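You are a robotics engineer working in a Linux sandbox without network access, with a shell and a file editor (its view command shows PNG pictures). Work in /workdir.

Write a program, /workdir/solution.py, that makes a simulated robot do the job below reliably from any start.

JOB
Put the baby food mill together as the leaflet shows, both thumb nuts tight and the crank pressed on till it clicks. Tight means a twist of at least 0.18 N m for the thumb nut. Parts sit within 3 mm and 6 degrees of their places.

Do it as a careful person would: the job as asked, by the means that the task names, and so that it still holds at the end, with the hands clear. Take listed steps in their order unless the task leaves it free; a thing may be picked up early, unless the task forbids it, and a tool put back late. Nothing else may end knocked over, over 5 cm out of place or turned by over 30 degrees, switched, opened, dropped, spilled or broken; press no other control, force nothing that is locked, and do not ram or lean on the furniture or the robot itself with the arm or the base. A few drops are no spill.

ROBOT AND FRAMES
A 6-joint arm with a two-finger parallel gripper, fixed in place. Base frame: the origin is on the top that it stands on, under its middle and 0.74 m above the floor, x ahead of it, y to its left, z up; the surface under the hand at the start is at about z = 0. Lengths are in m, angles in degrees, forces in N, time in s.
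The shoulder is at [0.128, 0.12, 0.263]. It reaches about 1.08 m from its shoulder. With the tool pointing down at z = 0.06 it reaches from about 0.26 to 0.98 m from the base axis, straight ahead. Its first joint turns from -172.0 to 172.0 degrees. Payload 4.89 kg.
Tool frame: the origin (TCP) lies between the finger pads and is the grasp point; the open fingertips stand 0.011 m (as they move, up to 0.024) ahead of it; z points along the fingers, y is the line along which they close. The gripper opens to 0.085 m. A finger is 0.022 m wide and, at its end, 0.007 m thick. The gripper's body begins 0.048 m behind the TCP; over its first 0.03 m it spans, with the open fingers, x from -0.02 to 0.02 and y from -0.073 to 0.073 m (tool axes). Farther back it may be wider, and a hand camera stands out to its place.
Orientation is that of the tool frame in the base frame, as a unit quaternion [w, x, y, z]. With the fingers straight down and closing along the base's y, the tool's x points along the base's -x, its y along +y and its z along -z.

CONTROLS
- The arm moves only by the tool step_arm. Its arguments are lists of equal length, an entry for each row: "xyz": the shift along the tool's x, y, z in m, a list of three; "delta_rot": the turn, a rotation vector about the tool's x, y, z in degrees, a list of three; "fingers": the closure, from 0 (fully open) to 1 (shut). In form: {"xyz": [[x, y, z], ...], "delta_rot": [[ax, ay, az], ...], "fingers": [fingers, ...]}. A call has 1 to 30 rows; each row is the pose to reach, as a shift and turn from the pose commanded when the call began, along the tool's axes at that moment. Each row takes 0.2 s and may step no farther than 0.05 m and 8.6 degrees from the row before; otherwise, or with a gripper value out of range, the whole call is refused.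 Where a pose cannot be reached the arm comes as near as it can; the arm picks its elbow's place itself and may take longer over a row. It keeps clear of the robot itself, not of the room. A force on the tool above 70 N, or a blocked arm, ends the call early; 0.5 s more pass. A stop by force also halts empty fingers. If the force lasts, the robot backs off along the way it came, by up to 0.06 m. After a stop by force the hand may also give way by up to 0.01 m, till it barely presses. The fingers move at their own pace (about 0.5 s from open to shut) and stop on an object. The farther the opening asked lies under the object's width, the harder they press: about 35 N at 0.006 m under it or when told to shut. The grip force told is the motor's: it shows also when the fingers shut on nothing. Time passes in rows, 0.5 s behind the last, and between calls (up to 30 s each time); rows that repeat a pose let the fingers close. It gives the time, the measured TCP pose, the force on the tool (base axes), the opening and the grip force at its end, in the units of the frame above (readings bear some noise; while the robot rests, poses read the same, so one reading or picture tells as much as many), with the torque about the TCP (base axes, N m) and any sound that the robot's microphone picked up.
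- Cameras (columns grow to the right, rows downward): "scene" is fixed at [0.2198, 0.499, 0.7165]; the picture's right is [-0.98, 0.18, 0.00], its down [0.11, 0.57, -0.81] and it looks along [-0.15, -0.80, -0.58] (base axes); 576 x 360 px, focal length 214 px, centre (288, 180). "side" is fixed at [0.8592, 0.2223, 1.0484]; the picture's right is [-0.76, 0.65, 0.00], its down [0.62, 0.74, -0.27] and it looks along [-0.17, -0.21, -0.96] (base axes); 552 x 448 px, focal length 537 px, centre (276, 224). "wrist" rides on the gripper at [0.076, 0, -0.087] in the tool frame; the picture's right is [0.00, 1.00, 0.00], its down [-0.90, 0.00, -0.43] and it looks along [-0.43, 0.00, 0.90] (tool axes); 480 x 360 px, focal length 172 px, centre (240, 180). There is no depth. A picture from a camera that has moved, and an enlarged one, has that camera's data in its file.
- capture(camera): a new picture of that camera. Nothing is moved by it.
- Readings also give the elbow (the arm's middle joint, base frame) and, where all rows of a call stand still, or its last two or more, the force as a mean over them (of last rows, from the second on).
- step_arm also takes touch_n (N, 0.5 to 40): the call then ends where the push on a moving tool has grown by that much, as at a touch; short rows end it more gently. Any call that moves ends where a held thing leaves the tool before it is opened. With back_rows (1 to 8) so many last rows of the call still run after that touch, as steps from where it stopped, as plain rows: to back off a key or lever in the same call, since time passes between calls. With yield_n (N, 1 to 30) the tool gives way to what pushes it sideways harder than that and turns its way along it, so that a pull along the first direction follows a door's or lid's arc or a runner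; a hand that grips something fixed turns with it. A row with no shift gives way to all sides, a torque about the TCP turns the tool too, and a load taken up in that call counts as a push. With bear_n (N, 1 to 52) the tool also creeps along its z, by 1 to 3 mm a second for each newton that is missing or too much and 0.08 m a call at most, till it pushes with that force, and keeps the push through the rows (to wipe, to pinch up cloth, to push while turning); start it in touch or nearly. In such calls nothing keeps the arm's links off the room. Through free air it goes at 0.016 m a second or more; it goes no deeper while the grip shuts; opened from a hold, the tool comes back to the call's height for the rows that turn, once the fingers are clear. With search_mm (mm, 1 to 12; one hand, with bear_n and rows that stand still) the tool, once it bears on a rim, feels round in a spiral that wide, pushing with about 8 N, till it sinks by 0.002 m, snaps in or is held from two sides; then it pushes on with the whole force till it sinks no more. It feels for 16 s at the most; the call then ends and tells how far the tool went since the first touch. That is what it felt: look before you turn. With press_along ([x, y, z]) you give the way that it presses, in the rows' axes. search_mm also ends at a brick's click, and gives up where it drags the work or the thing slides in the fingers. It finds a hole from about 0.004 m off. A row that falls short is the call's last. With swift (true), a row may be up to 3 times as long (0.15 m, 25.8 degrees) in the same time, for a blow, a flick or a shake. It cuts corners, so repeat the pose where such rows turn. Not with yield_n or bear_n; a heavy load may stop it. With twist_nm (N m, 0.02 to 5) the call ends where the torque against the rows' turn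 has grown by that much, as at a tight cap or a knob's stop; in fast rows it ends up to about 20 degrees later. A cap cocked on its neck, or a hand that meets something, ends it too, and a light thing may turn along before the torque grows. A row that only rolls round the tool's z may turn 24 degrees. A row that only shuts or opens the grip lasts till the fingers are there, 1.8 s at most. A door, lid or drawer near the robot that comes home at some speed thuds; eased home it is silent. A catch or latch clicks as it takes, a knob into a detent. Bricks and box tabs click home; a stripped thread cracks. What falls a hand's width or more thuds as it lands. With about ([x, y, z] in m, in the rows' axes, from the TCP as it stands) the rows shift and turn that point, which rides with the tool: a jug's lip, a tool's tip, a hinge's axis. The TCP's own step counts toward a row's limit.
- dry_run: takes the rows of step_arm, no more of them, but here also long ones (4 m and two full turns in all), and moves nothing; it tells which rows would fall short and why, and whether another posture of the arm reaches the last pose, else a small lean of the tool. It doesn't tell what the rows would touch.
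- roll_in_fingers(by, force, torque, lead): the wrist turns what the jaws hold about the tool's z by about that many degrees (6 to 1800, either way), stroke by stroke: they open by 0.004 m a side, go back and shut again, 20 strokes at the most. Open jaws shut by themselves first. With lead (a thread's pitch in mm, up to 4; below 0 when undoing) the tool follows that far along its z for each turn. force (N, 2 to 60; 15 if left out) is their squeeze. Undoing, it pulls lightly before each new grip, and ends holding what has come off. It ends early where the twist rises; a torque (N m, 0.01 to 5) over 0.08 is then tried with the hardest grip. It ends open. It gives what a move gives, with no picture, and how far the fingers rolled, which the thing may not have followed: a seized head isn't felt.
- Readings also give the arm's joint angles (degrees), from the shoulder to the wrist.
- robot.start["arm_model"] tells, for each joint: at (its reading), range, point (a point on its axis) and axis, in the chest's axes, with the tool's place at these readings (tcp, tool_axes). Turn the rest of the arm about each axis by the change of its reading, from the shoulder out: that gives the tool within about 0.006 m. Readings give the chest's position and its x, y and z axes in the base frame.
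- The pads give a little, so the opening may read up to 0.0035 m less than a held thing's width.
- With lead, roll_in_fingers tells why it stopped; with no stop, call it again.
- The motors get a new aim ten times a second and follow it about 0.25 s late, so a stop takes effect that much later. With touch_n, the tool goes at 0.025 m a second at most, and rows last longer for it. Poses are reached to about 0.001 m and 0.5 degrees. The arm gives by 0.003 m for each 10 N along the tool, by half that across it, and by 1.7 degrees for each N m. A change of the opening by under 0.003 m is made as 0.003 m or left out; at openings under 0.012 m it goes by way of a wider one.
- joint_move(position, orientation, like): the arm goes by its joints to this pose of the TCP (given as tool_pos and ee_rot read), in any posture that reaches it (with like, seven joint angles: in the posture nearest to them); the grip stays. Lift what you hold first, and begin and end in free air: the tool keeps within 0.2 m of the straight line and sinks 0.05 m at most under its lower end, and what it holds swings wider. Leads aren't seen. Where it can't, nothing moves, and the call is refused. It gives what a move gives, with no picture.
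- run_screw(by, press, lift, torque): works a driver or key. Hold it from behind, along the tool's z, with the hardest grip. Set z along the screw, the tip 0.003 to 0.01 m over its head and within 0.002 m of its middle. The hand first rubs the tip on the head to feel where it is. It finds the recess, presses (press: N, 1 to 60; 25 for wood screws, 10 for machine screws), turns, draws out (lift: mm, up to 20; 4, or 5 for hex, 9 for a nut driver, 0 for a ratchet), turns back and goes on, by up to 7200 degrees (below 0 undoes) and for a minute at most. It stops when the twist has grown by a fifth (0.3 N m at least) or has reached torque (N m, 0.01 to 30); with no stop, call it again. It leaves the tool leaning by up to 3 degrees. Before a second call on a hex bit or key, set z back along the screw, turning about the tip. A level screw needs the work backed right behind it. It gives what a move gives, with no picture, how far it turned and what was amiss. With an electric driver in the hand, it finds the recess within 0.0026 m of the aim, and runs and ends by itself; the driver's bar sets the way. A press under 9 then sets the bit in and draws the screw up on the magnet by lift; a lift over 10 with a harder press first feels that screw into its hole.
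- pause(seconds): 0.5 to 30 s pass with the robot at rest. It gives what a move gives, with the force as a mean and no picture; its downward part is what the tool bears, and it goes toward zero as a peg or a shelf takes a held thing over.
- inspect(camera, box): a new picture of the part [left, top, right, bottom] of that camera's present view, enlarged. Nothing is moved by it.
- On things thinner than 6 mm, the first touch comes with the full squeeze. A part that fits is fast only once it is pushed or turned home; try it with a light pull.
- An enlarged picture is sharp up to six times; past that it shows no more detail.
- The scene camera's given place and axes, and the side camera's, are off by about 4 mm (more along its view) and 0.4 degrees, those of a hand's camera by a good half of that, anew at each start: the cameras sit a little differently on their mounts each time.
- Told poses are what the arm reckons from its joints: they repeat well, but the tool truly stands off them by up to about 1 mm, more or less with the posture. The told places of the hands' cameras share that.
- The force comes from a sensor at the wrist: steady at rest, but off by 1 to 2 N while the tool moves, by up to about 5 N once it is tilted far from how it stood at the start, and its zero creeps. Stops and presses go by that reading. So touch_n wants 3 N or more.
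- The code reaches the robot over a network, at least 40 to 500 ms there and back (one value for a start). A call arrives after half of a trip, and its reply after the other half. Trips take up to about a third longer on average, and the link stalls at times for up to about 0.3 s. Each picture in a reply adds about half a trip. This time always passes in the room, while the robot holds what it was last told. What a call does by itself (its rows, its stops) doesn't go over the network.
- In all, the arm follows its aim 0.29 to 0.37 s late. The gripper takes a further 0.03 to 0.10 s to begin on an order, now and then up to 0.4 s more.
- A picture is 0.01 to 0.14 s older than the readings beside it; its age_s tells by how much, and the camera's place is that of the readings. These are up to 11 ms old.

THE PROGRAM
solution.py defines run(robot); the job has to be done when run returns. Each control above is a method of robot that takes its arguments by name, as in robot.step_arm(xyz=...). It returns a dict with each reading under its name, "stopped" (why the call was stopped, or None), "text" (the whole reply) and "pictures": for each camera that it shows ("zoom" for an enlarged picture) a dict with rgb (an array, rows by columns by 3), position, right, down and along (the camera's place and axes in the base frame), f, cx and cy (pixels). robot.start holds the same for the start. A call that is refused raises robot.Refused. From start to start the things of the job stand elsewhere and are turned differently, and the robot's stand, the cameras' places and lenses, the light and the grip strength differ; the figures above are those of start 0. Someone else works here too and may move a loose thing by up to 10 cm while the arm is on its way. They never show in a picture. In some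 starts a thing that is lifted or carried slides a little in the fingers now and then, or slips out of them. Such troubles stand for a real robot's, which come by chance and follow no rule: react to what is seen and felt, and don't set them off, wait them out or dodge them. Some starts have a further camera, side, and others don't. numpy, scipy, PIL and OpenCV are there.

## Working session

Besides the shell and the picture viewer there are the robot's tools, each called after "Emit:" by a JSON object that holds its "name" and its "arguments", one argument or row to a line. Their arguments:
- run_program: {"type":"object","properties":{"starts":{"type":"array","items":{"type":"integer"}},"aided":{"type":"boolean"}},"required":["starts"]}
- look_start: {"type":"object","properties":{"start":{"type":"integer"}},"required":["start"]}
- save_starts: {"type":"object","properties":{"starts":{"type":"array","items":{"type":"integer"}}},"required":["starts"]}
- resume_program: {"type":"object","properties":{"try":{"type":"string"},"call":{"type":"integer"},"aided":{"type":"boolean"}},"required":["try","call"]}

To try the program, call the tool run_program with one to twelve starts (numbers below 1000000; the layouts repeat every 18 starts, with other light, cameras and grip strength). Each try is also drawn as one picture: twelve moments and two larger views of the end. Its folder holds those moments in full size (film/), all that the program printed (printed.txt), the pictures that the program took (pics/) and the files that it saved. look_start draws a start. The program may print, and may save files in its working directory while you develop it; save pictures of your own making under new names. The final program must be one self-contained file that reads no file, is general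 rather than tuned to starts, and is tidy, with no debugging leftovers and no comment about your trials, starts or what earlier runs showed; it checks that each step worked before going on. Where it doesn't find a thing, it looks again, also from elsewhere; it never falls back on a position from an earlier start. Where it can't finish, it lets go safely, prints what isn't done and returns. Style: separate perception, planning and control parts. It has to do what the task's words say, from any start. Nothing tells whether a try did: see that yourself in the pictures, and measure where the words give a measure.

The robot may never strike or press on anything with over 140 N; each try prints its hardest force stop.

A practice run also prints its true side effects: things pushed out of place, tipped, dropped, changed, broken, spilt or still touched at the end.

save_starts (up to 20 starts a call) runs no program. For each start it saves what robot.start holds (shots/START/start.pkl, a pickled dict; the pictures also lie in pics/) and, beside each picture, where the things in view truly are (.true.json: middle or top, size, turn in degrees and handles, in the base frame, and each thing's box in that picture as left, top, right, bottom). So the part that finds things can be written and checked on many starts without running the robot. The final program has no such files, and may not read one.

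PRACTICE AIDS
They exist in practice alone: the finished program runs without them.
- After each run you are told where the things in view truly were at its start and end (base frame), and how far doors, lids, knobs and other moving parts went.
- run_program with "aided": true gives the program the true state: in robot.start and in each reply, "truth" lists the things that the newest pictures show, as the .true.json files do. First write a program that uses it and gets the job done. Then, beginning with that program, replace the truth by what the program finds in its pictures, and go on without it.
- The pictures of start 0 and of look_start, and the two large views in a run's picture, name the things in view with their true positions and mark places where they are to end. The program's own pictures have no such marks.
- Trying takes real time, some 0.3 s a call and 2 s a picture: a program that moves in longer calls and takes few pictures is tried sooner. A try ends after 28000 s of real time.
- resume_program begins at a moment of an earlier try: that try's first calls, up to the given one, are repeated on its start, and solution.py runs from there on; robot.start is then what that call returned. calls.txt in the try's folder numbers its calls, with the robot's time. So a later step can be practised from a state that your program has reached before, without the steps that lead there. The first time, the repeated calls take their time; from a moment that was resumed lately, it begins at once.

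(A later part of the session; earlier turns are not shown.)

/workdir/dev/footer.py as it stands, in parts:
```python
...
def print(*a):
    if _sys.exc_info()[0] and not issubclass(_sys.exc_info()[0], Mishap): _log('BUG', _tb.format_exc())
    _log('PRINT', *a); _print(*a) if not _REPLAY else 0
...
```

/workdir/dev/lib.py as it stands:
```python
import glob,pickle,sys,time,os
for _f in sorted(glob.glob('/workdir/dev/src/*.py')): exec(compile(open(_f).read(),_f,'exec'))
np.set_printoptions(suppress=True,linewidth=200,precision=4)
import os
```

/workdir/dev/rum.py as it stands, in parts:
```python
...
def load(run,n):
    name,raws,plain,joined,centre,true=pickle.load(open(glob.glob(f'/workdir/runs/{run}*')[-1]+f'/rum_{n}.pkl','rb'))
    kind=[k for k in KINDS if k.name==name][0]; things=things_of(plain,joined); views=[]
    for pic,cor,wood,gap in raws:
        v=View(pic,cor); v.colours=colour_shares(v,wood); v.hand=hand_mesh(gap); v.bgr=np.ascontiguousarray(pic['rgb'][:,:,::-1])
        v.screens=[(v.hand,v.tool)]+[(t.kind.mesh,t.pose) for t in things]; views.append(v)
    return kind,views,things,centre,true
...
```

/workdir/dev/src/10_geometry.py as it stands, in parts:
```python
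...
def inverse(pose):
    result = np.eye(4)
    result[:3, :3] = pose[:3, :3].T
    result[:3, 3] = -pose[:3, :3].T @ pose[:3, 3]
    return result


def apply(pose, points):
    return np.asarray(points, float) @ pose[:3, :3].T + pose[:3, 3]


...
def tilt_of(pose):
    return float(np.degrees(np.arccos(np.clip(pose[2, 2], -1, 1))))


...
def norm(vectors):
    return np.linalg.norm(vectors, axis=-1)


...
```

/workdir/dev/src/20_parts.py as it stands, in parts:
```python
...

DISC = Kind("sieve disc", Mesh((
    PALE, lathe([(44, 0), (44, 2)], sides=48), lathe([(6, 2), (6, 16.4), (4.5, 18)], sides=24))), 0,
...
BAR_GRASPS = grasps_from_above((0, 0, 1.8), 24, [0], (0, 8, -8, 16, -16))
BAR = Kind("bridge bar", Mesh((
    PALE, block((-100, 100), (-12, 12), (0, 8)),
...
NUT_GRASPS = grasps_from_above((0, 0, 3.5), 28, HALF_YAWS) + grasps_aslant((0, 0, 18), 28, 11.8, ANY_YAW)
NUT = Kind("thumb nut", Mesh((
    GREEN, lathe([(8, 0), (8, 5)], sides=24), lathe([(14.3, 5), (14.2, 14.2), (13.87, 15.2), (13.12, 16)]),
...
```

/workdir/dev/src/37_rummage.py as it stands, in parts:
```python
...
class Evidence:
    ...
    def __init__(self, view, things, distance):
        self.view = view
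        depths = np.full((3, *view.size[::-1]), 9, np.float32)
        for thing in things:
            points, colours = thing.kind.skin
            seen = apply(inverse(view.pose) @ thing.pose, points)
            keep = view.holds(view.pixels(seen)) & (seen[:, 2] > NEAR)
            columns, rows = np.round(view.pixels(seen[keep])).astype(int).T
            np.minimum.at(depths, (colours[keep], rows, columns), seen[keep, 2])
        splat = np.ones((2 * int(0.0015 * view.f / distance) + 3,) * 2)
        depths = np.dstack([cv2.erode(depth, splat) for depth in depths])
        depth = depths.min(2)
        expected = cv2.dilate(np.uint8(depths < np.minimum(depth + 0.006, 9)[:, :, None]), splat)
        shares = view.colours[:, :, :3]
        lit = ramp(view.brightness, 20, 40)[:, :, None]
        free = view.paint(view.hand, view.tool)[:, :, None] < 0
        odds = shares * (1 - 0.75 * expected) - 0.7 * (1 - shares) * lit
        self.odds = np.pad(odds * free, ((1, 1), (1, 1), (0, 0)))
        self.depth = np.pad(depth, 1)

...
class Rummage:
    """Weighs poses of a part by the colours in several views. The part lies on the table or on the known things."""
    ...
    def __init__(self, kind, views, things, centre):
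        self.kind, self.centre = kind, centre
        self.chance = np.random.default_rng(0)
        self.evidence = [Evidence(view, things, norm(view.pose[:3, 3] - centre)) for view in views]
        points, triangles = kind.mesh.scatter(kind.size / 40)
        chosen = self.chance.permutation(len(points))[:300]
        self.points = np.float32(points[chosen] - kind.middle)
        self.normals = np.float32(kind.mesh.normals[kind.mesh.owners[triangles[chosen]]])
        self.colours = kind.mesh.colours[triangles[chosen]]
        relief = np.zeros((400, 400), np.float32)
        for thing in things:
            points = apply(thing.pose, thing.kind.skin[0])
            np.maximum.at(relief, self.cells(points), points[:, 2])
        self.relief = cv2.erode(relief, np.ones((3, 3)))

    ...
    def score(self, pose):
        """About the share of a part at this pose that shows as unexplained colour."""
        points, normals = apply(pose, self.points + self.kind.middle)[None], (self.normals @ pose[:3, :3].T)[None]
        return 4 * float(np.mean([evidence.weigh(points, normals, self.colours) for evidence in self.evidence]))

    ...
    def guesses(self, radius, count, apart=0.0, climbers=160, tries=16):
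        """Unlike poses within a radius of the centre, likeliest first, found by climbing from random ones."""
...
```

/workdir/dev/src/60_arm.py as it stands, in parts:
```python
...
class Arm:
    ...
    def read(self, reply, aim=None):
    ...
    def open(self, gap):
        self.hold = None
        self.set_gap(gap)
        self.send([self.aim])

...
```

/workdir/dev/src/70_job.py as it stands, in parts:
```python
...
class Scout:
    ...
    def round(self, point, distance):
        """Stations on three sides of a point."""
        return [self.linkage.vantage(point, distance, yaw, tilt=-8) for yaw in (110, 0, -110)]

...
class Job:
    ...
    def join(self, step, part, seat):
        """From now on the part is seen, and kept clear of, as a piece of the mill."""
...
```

```bash
cat /tmp/bash_jobs.1000/5f721f2f7e98/stdout | sed 's/_start/s/; s/thumb nut/nut/; s/bridge bar/bar/; s/sieve disc/disc/' | cut -c1-135; cat /tmp/bash_jobs.1000/5f721f2f7e98/stderr | tail -5
```

```text
020s2 141 disc off 2 tt[0] | GOOD m1.43 sup0.59 sc1.69 n713 e3 t2 #0 | BAD m1.44 sup0.61 sc1.65 n562 e15 t179 #2
020s2 197 paddle off 62 tt[99] | GOOD - | BAD m0.98 sup0.51 sc0.93 n837 e9 t101 #1
020s2 204 paddle off 6 tt[99] | GOOD m1.13 sup0.62 sc1.01 n821 e3 t99 #0 | BAD m0.73 sup0.37 sc0.71 n807 e65 t86 #11
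020s2 40 hopper off 3 tt[0] | GOOD m1.16 sup0.71 sc0.90 n1037 e1 t0 #0 | BAD m0.76 sup0.38 sc0.76 n866 e38 t138 #1
020s2 59 hopper off 3 tt[0] | GOOD m1.20 sup0.73 sc0.93 n1134 e2 t1 #0 | BAD m0.82 sup0.39 sc0.87 n880 e30 t143 #2
020s5 131 disc off 1 tt[0] | GOOD m1.85 sup0.97 sc1.76 n678 e1 t0 #0 | BAD m1.85 sup1.00 sc1.71 n519 e16 t180 #7
020s5 79 hopper off 41 tt[13] | GOOD m1.37 sup0.90 sc0.93 n1062 e1 t13 #0 | BAD m0.82 sup0.39 sc0.85 n868 e25 t142 #1
022s10 1006 paddle off 379 tt[99] | GOOD - | BAD m0.63 sup0.04 sc1.19 n851 e366 t100 #2
022s10 1013 paddle off 324 tt[99] | GOOD - | BAD m0.68 sup0.09 sc1.18 n730 e340 t102 #5
022s10 1054 paddle off 395 tt[99] | GOOD - | BAD m0.65 sup0.06 sc1.17 n795 e407 t102 #4
022s10 1061 paddle off 336 tt[99] | GOOD - | BAD m0.68 sup0.09 sc1.18 n807 e343 t99 #9
022s10 1068 paddle off 433 tt[99] | GOOD - | BAD m0.62 sup0.03 sc1.19 n876 e419 t106 #1
022s10 1091 paddle off 3 tt[99] | GOOD m1.44 sup0.92 sc1.04 n811 e1 t99 #0 | BAD m0.62 sup0.29 sc0.65 n767 e39 t3 #3
022s10 1098 paddle off 48 tt[99] | GOOD m1.45 sup0.92 sc1.05 n777 e2 t99 #2 | BAD m0.62 sup0.27 sc0.70 n689 e41 t1 #3
022s10 1105 paddle off 263 tt[99] | GOOD - | BAD m0.70 sup0.21 sc0.99 n704 e337 t89 #10
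022s10 1132 paddle off 397 tt[99] | GOOD - | BAD m0.62 sup0.03 sc1.19 n852 e393 t103 #3
022s10 1139 paddle off 343 tt[99] | GOOD - | BAD m0.69 sup0.10 sc1.18 n818 e345 t100 #8
022s10 1146 paddle off 49 tt[99] | GOOD m1.42 sup0.91 sc1.02 n794 e1 t99 #0 | BAD m0.62 sup0.28 sc0.67 n699 e40 t3 #3
022s10 1186 paddle off 394 tt[99] | GOOD - | BAD m0.63 sup0.03 sc1.19 n830 e399 t103 #1
022s10 1193 paddle off 344 tt[99] | GOOD - | BAD m0.66 sup0.07 sc1.18 n821 e345 t98 #4
022s10 1200 paddle off 431 tt[99] | GOOD - | BAD m0.62 sup0.03 sc1.19 n854 e433 t105 #2
022s10 1223 paddle off 2 tt[99] | GOOD m1.41 sup0.90 sc1.03 n812 e1 t99 #0 | BAD m0.74 sup0.43 sc0.61 n813 e65 t81 #11
022s10 1230 paddle off 54 tt[99] | GOOD m1.40 sup0.89 sc1.03 n806 e2 t99 #0 | BAD m0.60 sup0.26 sc0.68 n707 e42 t2 #4
022s10 1237 paddle off 280 tt[99] | GOOD - | BAD m0.74 sup0.21 sc1.06 n851 e322 t90 #2
022s10 1264 paddle off 391 tt[99] | GOOD - | BAD m0.63 sup0.04 sc1.18 n799 e408 t105 #1
022s10 1271 paddle off 336 tt[99] | GOOD - | BAD m0.66 sup0.07 sc1.18 n814 e372 t95 #7
022s10 1278 paddle off 47 tt[99] | GOOD m1.43 sup0.92 sc1.02 n793 e1 t99 #0 | BAD m0.61 sup0.28 sc0.66 n700 e40 t3 #3
022s10 1319 paddle off 391 tt[99] | GOOD - | BAD m0.63 sup0.04 sc1.18 n847 e366 t97 #11
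022s10 1326 paddle off 335 tt[99] | GOOD - | BAD m0.67 sup0.08 sc1.18 n804 e336 t101 #6
022s10 1333 paddle off 437 tt[99] | GOOD - | BAD m0.63 sup0.04 sc1.18 n866 e441 t110 #2
022s10 1356 paddle off 2 tt[99] | GOOD m1.43 sup0.90 sc1.04 n805 e1 t99 #0 | BAD m0.73 sup0.43 sc0.61 n797 e65 t81 #9
022s10 1363 paddle off 51 tt[99] | GOOD m1.41 sup0.90 sc1.03 n790 e1 t99 #0 | BAD m0.61 sup0.29 sc0.65 n721 e41 t8 #2
022s10 1370 paddle off 279 tt[99] | GOOD - | BAD m0.72 sup0.20 sc1.04 n857 e323 t91 #6
022s10 1397 paddle off 410 tt[99] | GOOD - | BAD m0.63 sup0.04 sc1.18 n835 e410 t108 #1
022s10 1404 paddle off 358 tt[99] | GOOD - | BAD m0.64 sup0.05 sc1.18 n830 e347 t101 #6
022s10 1411 paddle off 316 tt[99] | GOOD - | BAD m0.70 sup0.12 sc1.17 n733 e347 t65 #1
022s10 1451 paddle off 388 tt[99] | GOOD - | BAD m0.62 sup0.03 sc1.18 n861 e409 t109 #10
022s10 1458 paddle off 337 tt[99] | GOOD - | BAD m0.69 sup0.10 sc1.18 n801 e347 t102 #9
022s10 1465 paddle off 428 tt[99] | GOOD - | BAD m0.63 sup0.04 sc1.19 n871 e418 t102 #3
022s10 1489 paddle off 45 tt[99] | GOOD m1.43 sup0.91 sc1.02 n793 e1 t99 #0 | BAD m0.62 sup0.30 sc0.64 n687 e40 t2 #2
022s10 1496 paddle off 261 tt[99] | GOOD - | BAD m0.72 sup0.23 sc0.97 n772 e320 t91 #6
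022s10 1503 paddle off 293 tt[99] | GOOD - | BAD m0.67 sup0.28 sc0.78 n534 e318 t101 #11
022s10 1530 paddle off 438 tt[99] | GOOD - | BAD m0.63 sup0.03 sc1.19 n863 e425 t105 #0
022s10 1537 paddle off 388 tt[99] | GOOD - | BAD m0.63 sup0.04 sc1.18 n833 e358 t96 #11
022s10 1544 paddle off 334 tt[99] | GOOD - | BAD m0.66 sup0.07 sc1.17 n836 e356 t84 #11
022s10 1583 paddle off 392 tt[99] | GOOD - | BAD m0.62 sup0.03 sc1.18 n846 e392 t100 #0
022s10 1590 paddle off 336 tt[99] | GOOD - | BAD m0.68 sup0.09 sc1.17 n840 e354 t89 #11
022s10 1597 paddle off 432 tt[99] | GOOD - | BAD m0.63 sup0.03 sc1.19 n863 e435 t103 #2
022s10 172 paddle off 1 tt[99] | GOOD m1.41 sup0.90 sc1.02 n791 e1 t99 #0 | BAD m0.70 sup0.36 sc0.69 n884 e13 t78 #11
022s10 179 paddle off 256 tt[99] | GOOD - | BAD m0.71 sup0.24 sc0.94 n708 e331 t89 #9
022s10 186 paddle off 56 tt[99] | GOOD m1.38 sup0.88 sc1.01 n794 e1 t99 #2 | BAD m0.64 sup0.33 sc0.63 n686 e42 t4 #9
022s10 214 paddle off 398 tt[99] | GOOD - | BAD m0.63 sup0.04 sc1.19 n817 e399 t104 #0
022s10 221 paddle off 350 tt[99] | GOOD - | BAD m0.65 sup0.07 sc1.18 n807 e377 t106 #10
022s10 228 paddle off 46 tt[99] | GOOD m1.43 sup0.92 sc1.03 n806 e1 t99 #1 | BAD m0.60 sup0.27 sc0.65 n718 e39 t2 #5
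022s10 268 paddle off 394 tt[99] | GOOD - | BAD m0.62 sup0.03 sc1.18 n831 e424 t101 #7
022s10 275 paddle off 338 tt[99] | GOOD - | BAD m0.65 sup0.06 sc1.18 n804 e367 t104 #4
022s10 282 paddle off 440 tt[99] | GOOD - | BAD m0.63 sup0.04 sc1.18 n848 e439 t101 #4
022s10 304 paddle off 2 tt[99] | GOOD m1.44 sup0.92 sc1.05 n812 e1 t99 #1 | BAD m0.71 sup0.40 sc0.61 n808 e65 t81 #11
022s10 311 paddle off 52 tt[99] | GOOD m1.41 sup0.90 sc1.03 n784 e2 t99 #2 | BAD m0.64 sup0.32 sc0.63 n676 e42 t3 #3
022s10 318 paddle off 263 tt[99] | GOOD - | BAD m0.72 sup0.23 sc0.96 n792 e317 t90 #8
022s10 346 paddle off 405 tt[99] | GOOD - | BAD m0.64 sup0.04 sc1.19 n837 e413 t106 #0
022s10 353 paddle off 352 tt[99] | GOOD - | BAD m0.68 sup0.09 sc1.18 n803 e351 t104 #5
022s10 360 paddle off 48 tt[99] | GOOD m1.41 sup0.90 sc1.02 n794 e1 t99 #2 | BAD m0.62 sup0.32 sc0.62 n690 e41 t2 #6
022s10 398 paddle off 400 tt[99] | GOOD - | BAD m0.63 sup0.04 sc1.18 n806 e414 t107 #2
022s10 405 paddle off 349 tt[99] | GOOD - | BAD m0.66 sup0.07 sc1.18 n814 e344 t98 #8
022s10 412 paddle off 447 tt[99] | GOOD - | BAD m0.63 sup0.04 sc1.18 n853 e418 t105 #3
022s10 435 paddle off 2 tt[99] | GOOD m1.44 sup0.92 sc1.04 n811 e1 t99 #1 | BAD m0.57 sup0.23 sc0.68 n786 e40 t5 #5
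022s10 442 paddle off 276 tt[99] | GOOD - | BAD m0.75 sup0.23 sc1.04 n830 e323 t90 #8
022s10 449 paddle off 52 tt[99] | GOOD m1.41 sup0.90 sc1.02 n789 e2 t100 #0 | BAD m0.63 sup0.30 sc0.65 n680 e39 t4 #3
022s10 475 paddle off 403 tt[99] | GOOD - | BAD m0.64 sup0.05 sc1.19 n824 e411 t101 #1
022s10 482 paddle off 348 tt[99] | GOOD - | BAD m0.65 sup0.07 sc1.18 n807 e344 t91 #4
022s10 489 paddle off 372 tt[99] | GOOD - | BAD m0.63 sup0.04 sc1.17 n750 e384 t103 #11
022s10 528 paddle off 391 tt[99] | GOOD - | BAD m0.62 sup0.03 sc1.18 n845 e411 t107 #10
022s10 535 paddle off 339 tt[99] | GOOD - | BAD m0.68 sup0.09 sc1.18 n817 e342 t98 #11
022s10 542 paddle off 435 tt[99] | GOOD - | BAD m0.62 sup0.03 sc1.18 n919 e430 t82 #4
022s10 565 paddle off 2 tt[99] | GOOD m1.44 sup0.92 sc1.04 n810 e1 t99 #1 | BAD m0.62 sup0.29 sc0.65 n781 e39 t5 #3
022s10 572 paddle off 285 tt[99] | GOOD - | BAD m0.76 sup0.22 sc1.08 n866 e323 t90 #2
022s10 579 paddle off 51 tt[99] | GOOD m1.40 sup0.89 sc1.03 n795 e1 t99 #1 | BAD m0.61 sup0.25 sc0.71 n716 e42 t4 #3
022s10 605 paddle off 428 tt[99] | GOOD - | BAD m0.63 sup0.03 sc1.19 n868 e452 t105 #3
022s10 612 paddle off 375 tt[99] | GOOD - | BAD m0.64 sup0.04 sc1.19 n842 e367 t100 #4
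022s10 619 paddle off 327 tt[99] | GOOD - | BAD m0.69 sup0.11 sc1.16 n783 e348 t68 #11
022s10 661 paddle off 388 tt[99] | GOOD - | BAD m0.62 sup0.03 sc1.19 n834 e383 t105 #0
022s10 668 paddle off 337 tt[99] | GOOD - | BAD m0.66 sup0.07 sc1.19 n821 e344 t100 #3
022s10 675 paddle off 435 tt[99] | GOOD - | BAD m0.63 sup0.04 sc1.18 n865 e412 t102 #2
022s10 697 paddle off 2 tt[99] | GOOD m1.40 sup0.89 sc1.03 n811 e1 t99 #0 | BAD m0.63 sup0.32 sc0.61 n832 e16 t74 #10
022s10 704 paddle off 52 tt[99] | GOOD m1.40 sup0.88 sc1.04 n782 e1 t99 #0 | BAD m0.59 sup0.25 sc0.68 n692 e41 t4 #8
022s10 711 paddle off 280 tt[99] | GOOD - | BAD m0.76 sup0.23 sc1.06 n866 e323 t91 #3
022s10 738 paddle off 405 tt[99] | GOOD - | BAD m0.63 sup0.04 sc1.19 n832 e399 t98 #5
022s10 745 paddle off 356 tt[99] | GOOD - | BAD m0.64 sup0.05 sc1.18 n820 e345 t102 #8
022s10 752 paddle off 49 tt[99] | GOOD m1.40 sup0.89 sc1.01 n795 e2 t99 #0 | BAD m0.62 sup0.26 sc0.72 n714 e42 t3 #1
022s10 790 paddle off 386 tt[99] | GOOD - | BAD m0.63 sup0.04 sc1.19 n849 e372 t101 #2
022s10 797 paddle off 422 tt[99] | GOOD - | BAD m0.63 sup0.04 sc1.18 n899 e411 t78 #11
022s10 804 paddle off 334 tt[99] | GOOD - | BAD m0.69 sup0.10 sc1.18 n789 e344 t100 #9
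022s10 827 paddle off 2 tt[99] | GOOD m1.42 sup0.91 sc1.03 n802 e1 t99 #0 | BAD m0.59 sup0.26 sc0.65 n793 e39 t13 #1
022s10 834 paddle off 55 tt[99] | GOOD m1.42 sup0.90 sc1.02 n809 e1 t99 #0 | BAD m0.62 sup0.28 sc0.68 n694 e41 t3 #1
022s10 841 paddle off 271 tt[99] | GOOD - | BAD m0.70 sup0.18 sc1.04 n745 e323 t90 #8
022s10 867 paddle off 405 tt[99] | GOOD - | BAD m0.62 sup0.03 sc1.18 n825 e417 t99 #1
022s10 874 paddle off 349 tt[99] | GOOD - | BAD m0.64 sup0.05 sc1.18 n801 e342 t97 #7
022s10 881 paddle off 45 tt[99] | GOOD m1.42 sup0.91 sc1.01 n804 e1 t99 #0 | BAD m0.56 sup0.23 sc0.65 n737 e42 t11 #1
022s10 920 paddle off 397 tt[99] | GOOD - | BAD m0.62 sup0.03 sc1.18 n885 e406 t80 #5
022s10 927 paddle off 345 tt[99] | GOOD - | BAD m0.64 sup0.05 sc1.18 n794 e336 t100 #7
022s10 934 paddle off 438 tt[99] | GOOD - | BAD m0.62 sup0.03 sc1.19 n867 e441 t104 #3
022s10 957 paddle off 2 tt[99] | GOOD m1.44 sup0.92 sc1.03 n804 e1 t99 #2 | BAD m0.58 sup0.24 sc0.67 n774 e40 t3 #4
022s10 964 paddle off 57 tt[99] | GOOD m1.40 sup0.89 sc1.02 n806 e1 t99 #0 | BAD m0.60 sup0.26 sc0.69 n699 e41 t6 #1
022s10 971 paddle off 257 tt[99] | GOOD - | BAD m0.68 sup0.22 sc0.94 n734 e320 t90 #11
022s10 999 paddle off 423 tt[99] | GOOD - | BAD m0.63 sup0.03 sc1.19 n854 e418 t104 #1
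022s2 125 paddle off 1 tt[0] | GOOD m1.35 sup0.92 sc0.86 n740 e1 t0 #0 | BAD m0.77 sup0.38 sc0.78 n716 e8 t10 #7
022s2 171 sleeve off 1 tt[90] | GOOD m1.49 sup0.92 sc1.12 n362 e1 t90 #2 | BAD m0.85 sup0.41 sc0.88 n356 e8 t84 #11
022s2 232 bar off 6 tt[4] | GOOD m1.56 sup0.89 sc1.35 n759 e1 t5 #0 | BAD m1.35 sup0.73 sc1.24 n741 e15 t6 #4
022s2 306 nut off 1 tt[180, 0] | GOOD m1.44 sup0.89 sc1.10 n612 e1 t179 #5 | BAD -
022s2 411 nut off 1 tt[0, 0] | GOOD m1.27 sup0.81 sc0.93 n519 e1 t0 #13 | BAD -
022s2 490 crank off 0 tt[0] | GOOD m1.08 sup0.74 sc0.67 n886 e1 t0 #0 | BAD m0.63 sup0.36 sc0.55 n859 e7 t24 #3
022s7 136 paddle off 58 tt[99] | GOOD m1.41 sup0.90 sc1.02 n817 e1 t99 #0 | BAD m0.73 sup0.38 sc0.70 n812 e16 t78 #5
022s7 143 paddle off 2 tt[99] | GOOD m1.47 sup0.95 sc1.03 n913 e0 t99 #0 | BAD m0.73 sup0.43 sc0.60 n871 e65 t89 #7
022s7 225 sleeve off 2 tt[90] | GOOD m1.48 sup0.91 sc1.14 n364 e2 t90 #3 | BAD m0.71 sup0.34 sc0.72 n381 e9 t133 #4
023s10 113 paddle off 1 tt[0] | GOOD m1.41 sup0.94 sc0.94 n748 e1 t0 #2 | BAD m0.72 sup0.34 sc0.77 n704 e11 t15 #7
023s10 165 sleeve off 1 tt[0] | GOOD m1.28 sup0.95 sc0.66 n354 e1 t180 #0 | BAD m0.51 sup0.23 sc0.57 n350 e9 t92 #2
023s10 215 bar off 1 tt[0] | GOOD m1.51 sup0.83 sc1.36 n743 e2 t9 #2 | BAD m1.27 sup0.71 sc1.13 n739 e21 t7 #7
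023s10 265 nut off 1 tt[0, 0] | GOOD m1.30 sup0.83 sc0.95 n511 e1 t0 #13 | BAD -
023s10 324 nut off 1 tt[0, 0] | GOOD m1.28 sup0.80 sc0.95 n511 e1 t1 #12 | BAD -
023s10 390 crank off 2 tt[90] | GOOD m1.11 sup0.69 sc0.86 n861 e1 t91 #0 | BAD m0.61 sup0.33 sc0.55 n877 e9 t20 #8
023s11 121 paddle off 1 tt[99] | GOOD m1.44 sup0.90 sc1.08 n845 e1 t99 #0 | BAD m0.63 sup0.28 sc0.69 n831 e26 t58 #3
023s11 196 sleeve off 1 tt[90] | GOOD m1.51 sup0.93 sc1.15 n326 e1 t90 #0 | BAD m0.54 sup0.25 sc0.57 n370 e7 t64 #7
023s11 260 bar off 0 tt[0] | GOOD m1.53 sup0.84 sc1.39 n748 e1 t2 #0 | BAD m1.21 sup0.64 sc1.13 n735 e22 t21 #8
023s11 319 nut off 156 tt[0, 0] | GOOD - | BAD m1.47 sup0.92 sc1.11 n601 e156 t179 #10
023s11 418 nut off 1 tt[0, 0] | GOOD m1.32 sup0.85 sc0.95 n510 e0 t0 #12 | BAD -
023s11 473 crank off 0 tt[0] | GOOD m1.17 sup0.80 sc0.74 n881 e1 t0 #0 | BAD m0.62 sup0.34 sc0.56 n786 e9 t143 #4
023s7 106 paddle off 1 tt[0] | GOOD m1.38 sup0.95 sc0.87 n743 e1 t0 #0 | BAD m0.80 sup0.43 sc0.74 n743 e9 t11 #10
023s7 150 sleeve off 1 tt[90] | GOOD m1.51 sup0.94 sc1.15 n364 e1 t90 #3 | BAD m0.60 sup0.28 sc0.63 n380 e8 t121 #11
023s7 214 bar off 72 tt[0] | GOOD - | BAD m1.53 sup0.86 sc1.35 n741 e72 t14 #0
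023s7 262 nut off 84 tt[0, 0] | GOOD - | BAD m1.45 sup0.91 sc1.06 n615 e85 t180 #0
023s7 332 nut off 2 tt[180, 0] | GOOD m1.46 sup0.91 sc1.11 n613 e1 t179 #5 | BAD -
023s7 466 nut off 1 tt[0, 0] | GOOD m1.30 sup0.84 sc0.93 n519 e1 t1 #14 | BAD -
023s7 526 crank off 2 tt[0] | GOOD m1.19 sup0.82 sc0.76 n883 e1 t1 #7 | BAD m0.59 sup0.32 sc0.54 n759 e10 t149 #1
024s12 116 paddle off 1 tt[0] | GOOD m1.34 sup0.89 sc0.89 n724 e1 t0 #2 | BAD m0.67 sup0.31 sc0.72 n719 e11 t20 #7
024s12 161 sleeve off 2 tt[90] | GOOD m1.43 sup0.85 sc1.16 n363 e1 t90 #0 | BAD -
024s12 234 bar off 1 tt[0] | GOOD m1.64 sup0.93 sc1.42 n711 e1 t0 #0 | BAD m1.35 sup0.74 sc1.23 n707 e15 t1 #4
024s12 303 nut off 1 tt[0, 0] | GOOD m1.33 sup0.84 sc0.97 n515 e1 t0 #13 | BAD -
024s12 373 nut off 1 tt[0, 0] | GOOD m1.31 sup0.82 sc0.97 n515 e1 t0 #14 | BAD -
024s12 472 crank off 3 tt[90] | GOOD m1.14 sup0.71 sc0.86 n913 e1 t91 #0 | BAD m0.73 sup0.44 sc0.56 n874 e19 t98 #7
024s2 127 paddle off 2 tt[99] | GOOD m1.33 sup0.86 sc0.94 n813 e1 t99 #4 | BAD m0.55 sup0.26 sc0.57 n715 e43 t6 #1
024s7 120 paddle off 2 tt[99] | GOOD m1.47 sup0.94 sc1.06 n906 e1 t99 #0 | BAD m0.73 sup0.42 sc0.62 n801 e65 t89 #11
024s7 190 sleeve off 2 tt[90] | GOOD m1.49 sup0.94 sc1.10 n330 e1 t90 #2 | BAD -
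024s7 275 bar off 1 tt[0] | GOOD m1.65 sup0.96 sc1.38 n739 e0 t9 #0 | BAD m1.34 sup0.71 sc1.27 n714 e15 t5 #2
024s7 292 bar off 1 tt[180] | GOOD m1.62 sup0.94 sc1.37 n740 e1 t3 #0 | BAD m1.29 sup0.74 sc1.11 n713 e21 t1 #6
024s7 345 nut off 1 tt[0, 0] | GOOD m1.32 sup0.85 sc0.93 n520 e1 t1 #11 | BAD -
024s7 410 nut off 1 tt[0, 0] | GOOD m1.32 sup0.85 sc0.93 n520 e1 t1 #14 | BAD -
024s7 466 crank off 1 tt[0] | GOOD m1.20 sup0.82 sc0.76 n882 e1 t1 #3 | BAD m0.56 sup0.28 sc0.55 n759 e10 t148 #7
025s16 68 hopper off 33 tt[0] | GOOD m1.32 sup0.86 sc0.92 n993 e1 t0 #1 | BAD m0.83 sup0.42 sc0.83 n988 e14 t6 #6
025s2 380 nut off 1 tt[180, 0] | GOOD m1.41 sup0.88 sc1.07 n605 e0 t179 #3 | BAD -
026s0 105 hopper off 25 tt[20] | GOOD m1.10 sup0.65 sc0.90 n1004 e2 t17 #3 | BAD m0.68 sup0.28 sc0.79 n817 e38 t100 #1
026s0 137 hopper off 3 tt[20] | GOOD m1.09 sup0.62 sc0.92 n1007 e2 t16 #1 | BAD m0.67 sup0.27 sc0.81 n815 e34 t106 #2
026s0 204 disc off 2 tt[0] | GOOD m1.16 sup0.95 sc0.42 n493 e1 t0 #0 | BAD m1.03 sup0.88 sc0.30 n177 e45 t138 #1
026s0 276 paddle off 392 tt[46] | GOOD - | BAD m0.72 sup0.26 sc0.91 n573 e385 t81 #0
026s0 279 paddle off 400 tt[46] | GOOD - | BAD m0.81 sup0.21 sc1.19 n238 e385 t62 #7
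026s0 312 paddle off 664 tt[46] | GOOD - | BAD m0.67 sup0.08 sc1.18 n502 e742 t80 #3
026s0 316 paddle off 646 tt[46] | GOOD - | BAD m0.68 sup0.09 sc1.18 n518 e708 t109 #7
026s0 323 paddle off 614 tt[46] | GOOD - | BAD m0.75 sup0.24 sc1.03 n749 e684 t91 #0
026s0 420 paddle off 670 tt[46] | GOOD - | BAD m0.69 sup0.10 sc1.18 n552 e716 t113 #11
026s0 424 paddle off 644 tt[46] | GOOD - | BAD m0.65 sup0.05 sc1.19 n480 e731 t78 #8
026s0 431 paddle off 620 tt[46] | GOOD - | BAD m0.75 sup0.25 sc1.00 n782 e683 t93 #0
026s0 76 hopper off 24 tt[12] | GOOD m1.12 sup0.68 sc0.88 n1004 e3 t18 #0 | BAD m0.66 sup0.27 sc0.77 n851 e34 t126 #4
026s16 105 hopper off 35 tt[20] | GOOD m1.22 sup0.75 sc0.92 n1004 e2 t18 #2 | BAD m0.83 sup0.42 sc0.82 n997 e12 t11 #7
026s16 167 disc off 1 tt[0] | GOOD - | BAD m1.21 sup0.97 sc0.47 n360 e16 t179 #0
026s16 82 hopper off 8 tt[22] | GOOD m0.98 sup0.53 sc0.90 n1008 e1 t20 #0 | BAD m0.90 sup0.47 sc0.86 n1020 e8 t20 #3
026s5 162 disc off 17 tt[78] | GOOD - | BAD m0.58 sup0.50 sc0.14 n335 e52 t175 #11
026s5 169 disc off 47 tt[78] | GOOD - | BAD m0.63 sup0.57 sc0.12 n200 e78 t3 #8
026s5 193 disc off 356 tt[78] | GOOD - | BAD m1.04 sup0.15 sc1.77 n201 e323 t25 #7
026s5 202 disc off 331 tt[78] | GOOD - | BAD m0.53 sup0.29 sc0.49 n91 e362 t171 #2
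026s5 237 disc off 650 tt[78] | GOOD - | BAD m0.97 sup0.16 sc1.61 n667 e687 t14 #3
026s5 244 disc off 618 tt[78] | GOOD - | BAD m0.87 sup0.23 sc1.30 n448 e688 t162 #5
026s5 270 disc off 75 tt[78] | GOOD - | BAD m0.59 sup0.55 sc0.07 n182 e31 t141 #8
026s5 298 disc off 341 tt[78] | GOOD - | BAD m0.80 sup0.22 sc1.15 n499 e311 t19 #2
026s5 305 disc off 337 tt[78] | GOOD - | BAD m0.66 sup0.31 sc0.70 n188 e362 t143 #6
026s5 339 disc off 578 tt[78] | GOOD - | BAD m1.04 sup0.15 sc1.78 n202 e617 t34 #7
026s5 96 hopper off 2 tt[7] | GOOD m1.35 sup0.88 sc0.94 n988 e1 t7 #0 | BAD m0.67 sup0.29 sc0.77 n761 e33 t119 #1
20 plain misses
```

```bash
cd /workdir/dev && cat > t28.py <<'E'
from rum import *
from rum import _p
T=np.load('o/true_paddle.npy')
for n in (229,236,243,250):
    kind,views,things,centre,true=load('026_start0',n); centre=np.array([.627,.085,.108]); R=Rummage(kind,views,things,centre); G=R.guesses(.074,12)
    print(n,'true %.2f'%R.score(T),' '.join('%.2f/e%.0f/a%.0f'%(R.score(g),norm(apply(g,kind.middle)-apply(T,kind.middle))*1e3,tilt_of(inverse(T)@g)) for g in G))
E
python t28.py
```

```text
229 true 0.23 0.24/e36/a46 0.22/e40/a48 0.21/e75/a143 0.23/e43/a41 0.21/e71/a120 0.20/e75/a140 0.20/e28/a32 0.20/e74/a135 0.20/e77/a137 0.20/e70/a117 0.19/e37/a50 0.20/e33/a32
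236 true 0.18 0.18/e40/a43 0.16/e82/a137 0.16/e74/a125 0.15/e75/a105 0.15/e82/a131 0.15/e71/a127 0.15/e88/a121 0.15/e71/a110 0.14/e70/a117 0.14/e72/a153 0.14/e69/a139 0.13/e102/a135
243 true 0.14 0.17/e41/a46 0.17/e78/a125 0.17/e73/a112 0.15/e114/a138 0.15/e107/a142 0.15/e81/a141 0.16/e95/a131 0.15/e83/a143 0.15/e75/a112 0.14/e78/a106 0.14/e83/a105 0.13/e73/a123
250 true 0.18 0.20/e73/a130 0.19/e71/a104 0.17/e22/a38 0.17/e80/a121 0.15/e67/a145 0.16/e68/a132 0.15/e70/a149 0.15/e34/a45 0.15/e81/a48 0.15/e98/a88 0.14/e89/a62 0.14/e71/a118
```

```bash
cd /workdir/dev && cat > t28.py <<'E'
from rum import *
from rum import _p
import lib
T=np.load('o/true_paddle.npy')
src=open('src/37_rummage.py').read()
for name,ed in (('b.1',[('0.75 * expected','0.9 * expected')]),
  ('b.1 neg.3',[('0.75 * expected','0.9 * expected'),('0.7 * (1 - shares)','0.3 * (1 - shares)')]),
  ('b.1 far',[('0.75 * expected','0.9 * expected'),('self.chance.permutation(len(points))[:300]','self.chance.choice(len(points),300,p=(lambda w:w/w.sum())(norm(points-points.mean(0))**1.5))')]),
  ('b.1 far neg.3',[('0.75 * expected','0.9 * expected'),('0.7 * (1 - shares)','0.3 * (1 - shares)'),('self.chance.permutation(len(points))[:300]','self.chance.choice(len(points),300,p=(lambda w:w/w.sum())(norm(points-points.mean(0))**1.5))')]))[int(sys.argv[1])::2]:
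  s=src
  for a,b in ed: assert a in s; s=s.replace(a,b)
  exec(s)
  for n in (229,236,243,250):
    kind,views,things,centre,true=load('026_start0',n); centre=np.array([.627,.085,.108]); R=Rummage(kind,views,things,centre); G=R.guesses(.074,12)
    print(name,n,'true %.2f'%R.score(T),'best %.2f'%R.score(G[0]),[(i,round(norm(apply(g,kind.middle)-apply(T,kind.middle))*1e3),round(tilt_of(inverse(T)@g))) for i,g in enumerate(G) if tilt_of(inverse(T)@g)<25])
E
python t28.py 0 > o/a.txt & python t28.py 1 > o/b.txt; wait; cat o/a.txt o/b.txt
```

```text
b.1 229 true 0.11 best 0.09 []
b.1 236 true 0.06 best 0.07 []
b.1 243 true 0.03 best 0.05 []
b.1 250 true 0.06 best 0.09 []
b.1 far 229 true 0.14 best 0.10 [(1, 74, 7)]
b.1 far 236 true 0.06 best 0.07 []
b.1 far 243 true 0.01 best 0.07 [(1, 78, 13)]
b.1 far 250 true 0.09 best 0.09 []
b.1 neg.3 229 true 0.16 best 0.19 [(0, 2, 5), (1, 4, 5)]
b.1 neg.3 236 true 0.11 best 0.13 [(0, 4, 13)]
b.1 neg.3 243 true 0.07 best 0.09 [(0, 19, 16), (1, 10, 25), (7, 32, 22)]
b.1 neg.3 250 true 0.12 best 0.14 [(1, 12, 22)]
b.1 far neg.3 229 true 0.20 best 0.20 [(0, 10, 11)]
b.1 far neg.3 236 true 0.13 best 0.15 [(0, 13, 12), (1, 28, 11)]
b.1 far neg.3 243 true 0.06 best 0.12 [(1, 27, 11)]
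b.1 far neg.3 250 true 0.15 best 0.11 []
```

```bash
cd /workdir/dev; ls; wc -l src/*.py footer.py; cat build.sh; cat xd.py
```

```text
a.png
b.png
brief.py
build.sh
calls.py
cals.pkl
cals2.pkl
col.py
dims.py
e.py
e1.py
e2.py
e3.py
footer.py
g.py
l.sh
leaf.py
lib.py
list.py
m.py
m_scene0.png
m_scene1.png
m_side0.png
m_side1.png
m_wrist0.png
m_wrist1.png
mont.py
nutfit.py
o
old_fit.py
pads.py
pads2.py
pads3.py
rum.py
s.sh
seaterr.py
src
sub.py
t1.py
t10.py
t11.py
t12.py
t13.py
t14.py
t15.py
t16.py
t17.py
t18.py
t19.py
t2.py
t20.py
t21.py
t22.py
t23.py
t24.py
t25.py
t26.py
t27.py
t28.py
t3.py
t4.py
t5.py
t6.py
t7.py
t8.py
t9.py
t_find.py
truth.py
world.py
x1.py
x2.py
x3.py
xd.py
xlib.py
   200 src/10_geometry.py
   285 src/20_parts.py
   201 src/30_fit.py
   146 src/35_find.py
   125 src/37_rummage.py
   199 src/40_eyes.py
   245 src/50_plan.py
   112 src/60_arm.py
   369 src/70_job.py
   161 footer.py
  2043 total
cd /workdir/dev; if [ "$1" = final ]; then for f in src/*.py; do cat $f; [ $f != src/70_job.py ] && echo; done > ../solution.py; else cat src/*.py footer.py $1 > ../solution.py; fi; python -m py_compile ../solution.py; rm -rf ../__pycache__
_DROPS.update(random=(1.05,2.0),seed=0,steps=range(0,8)); ATTEMPTS=6
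```

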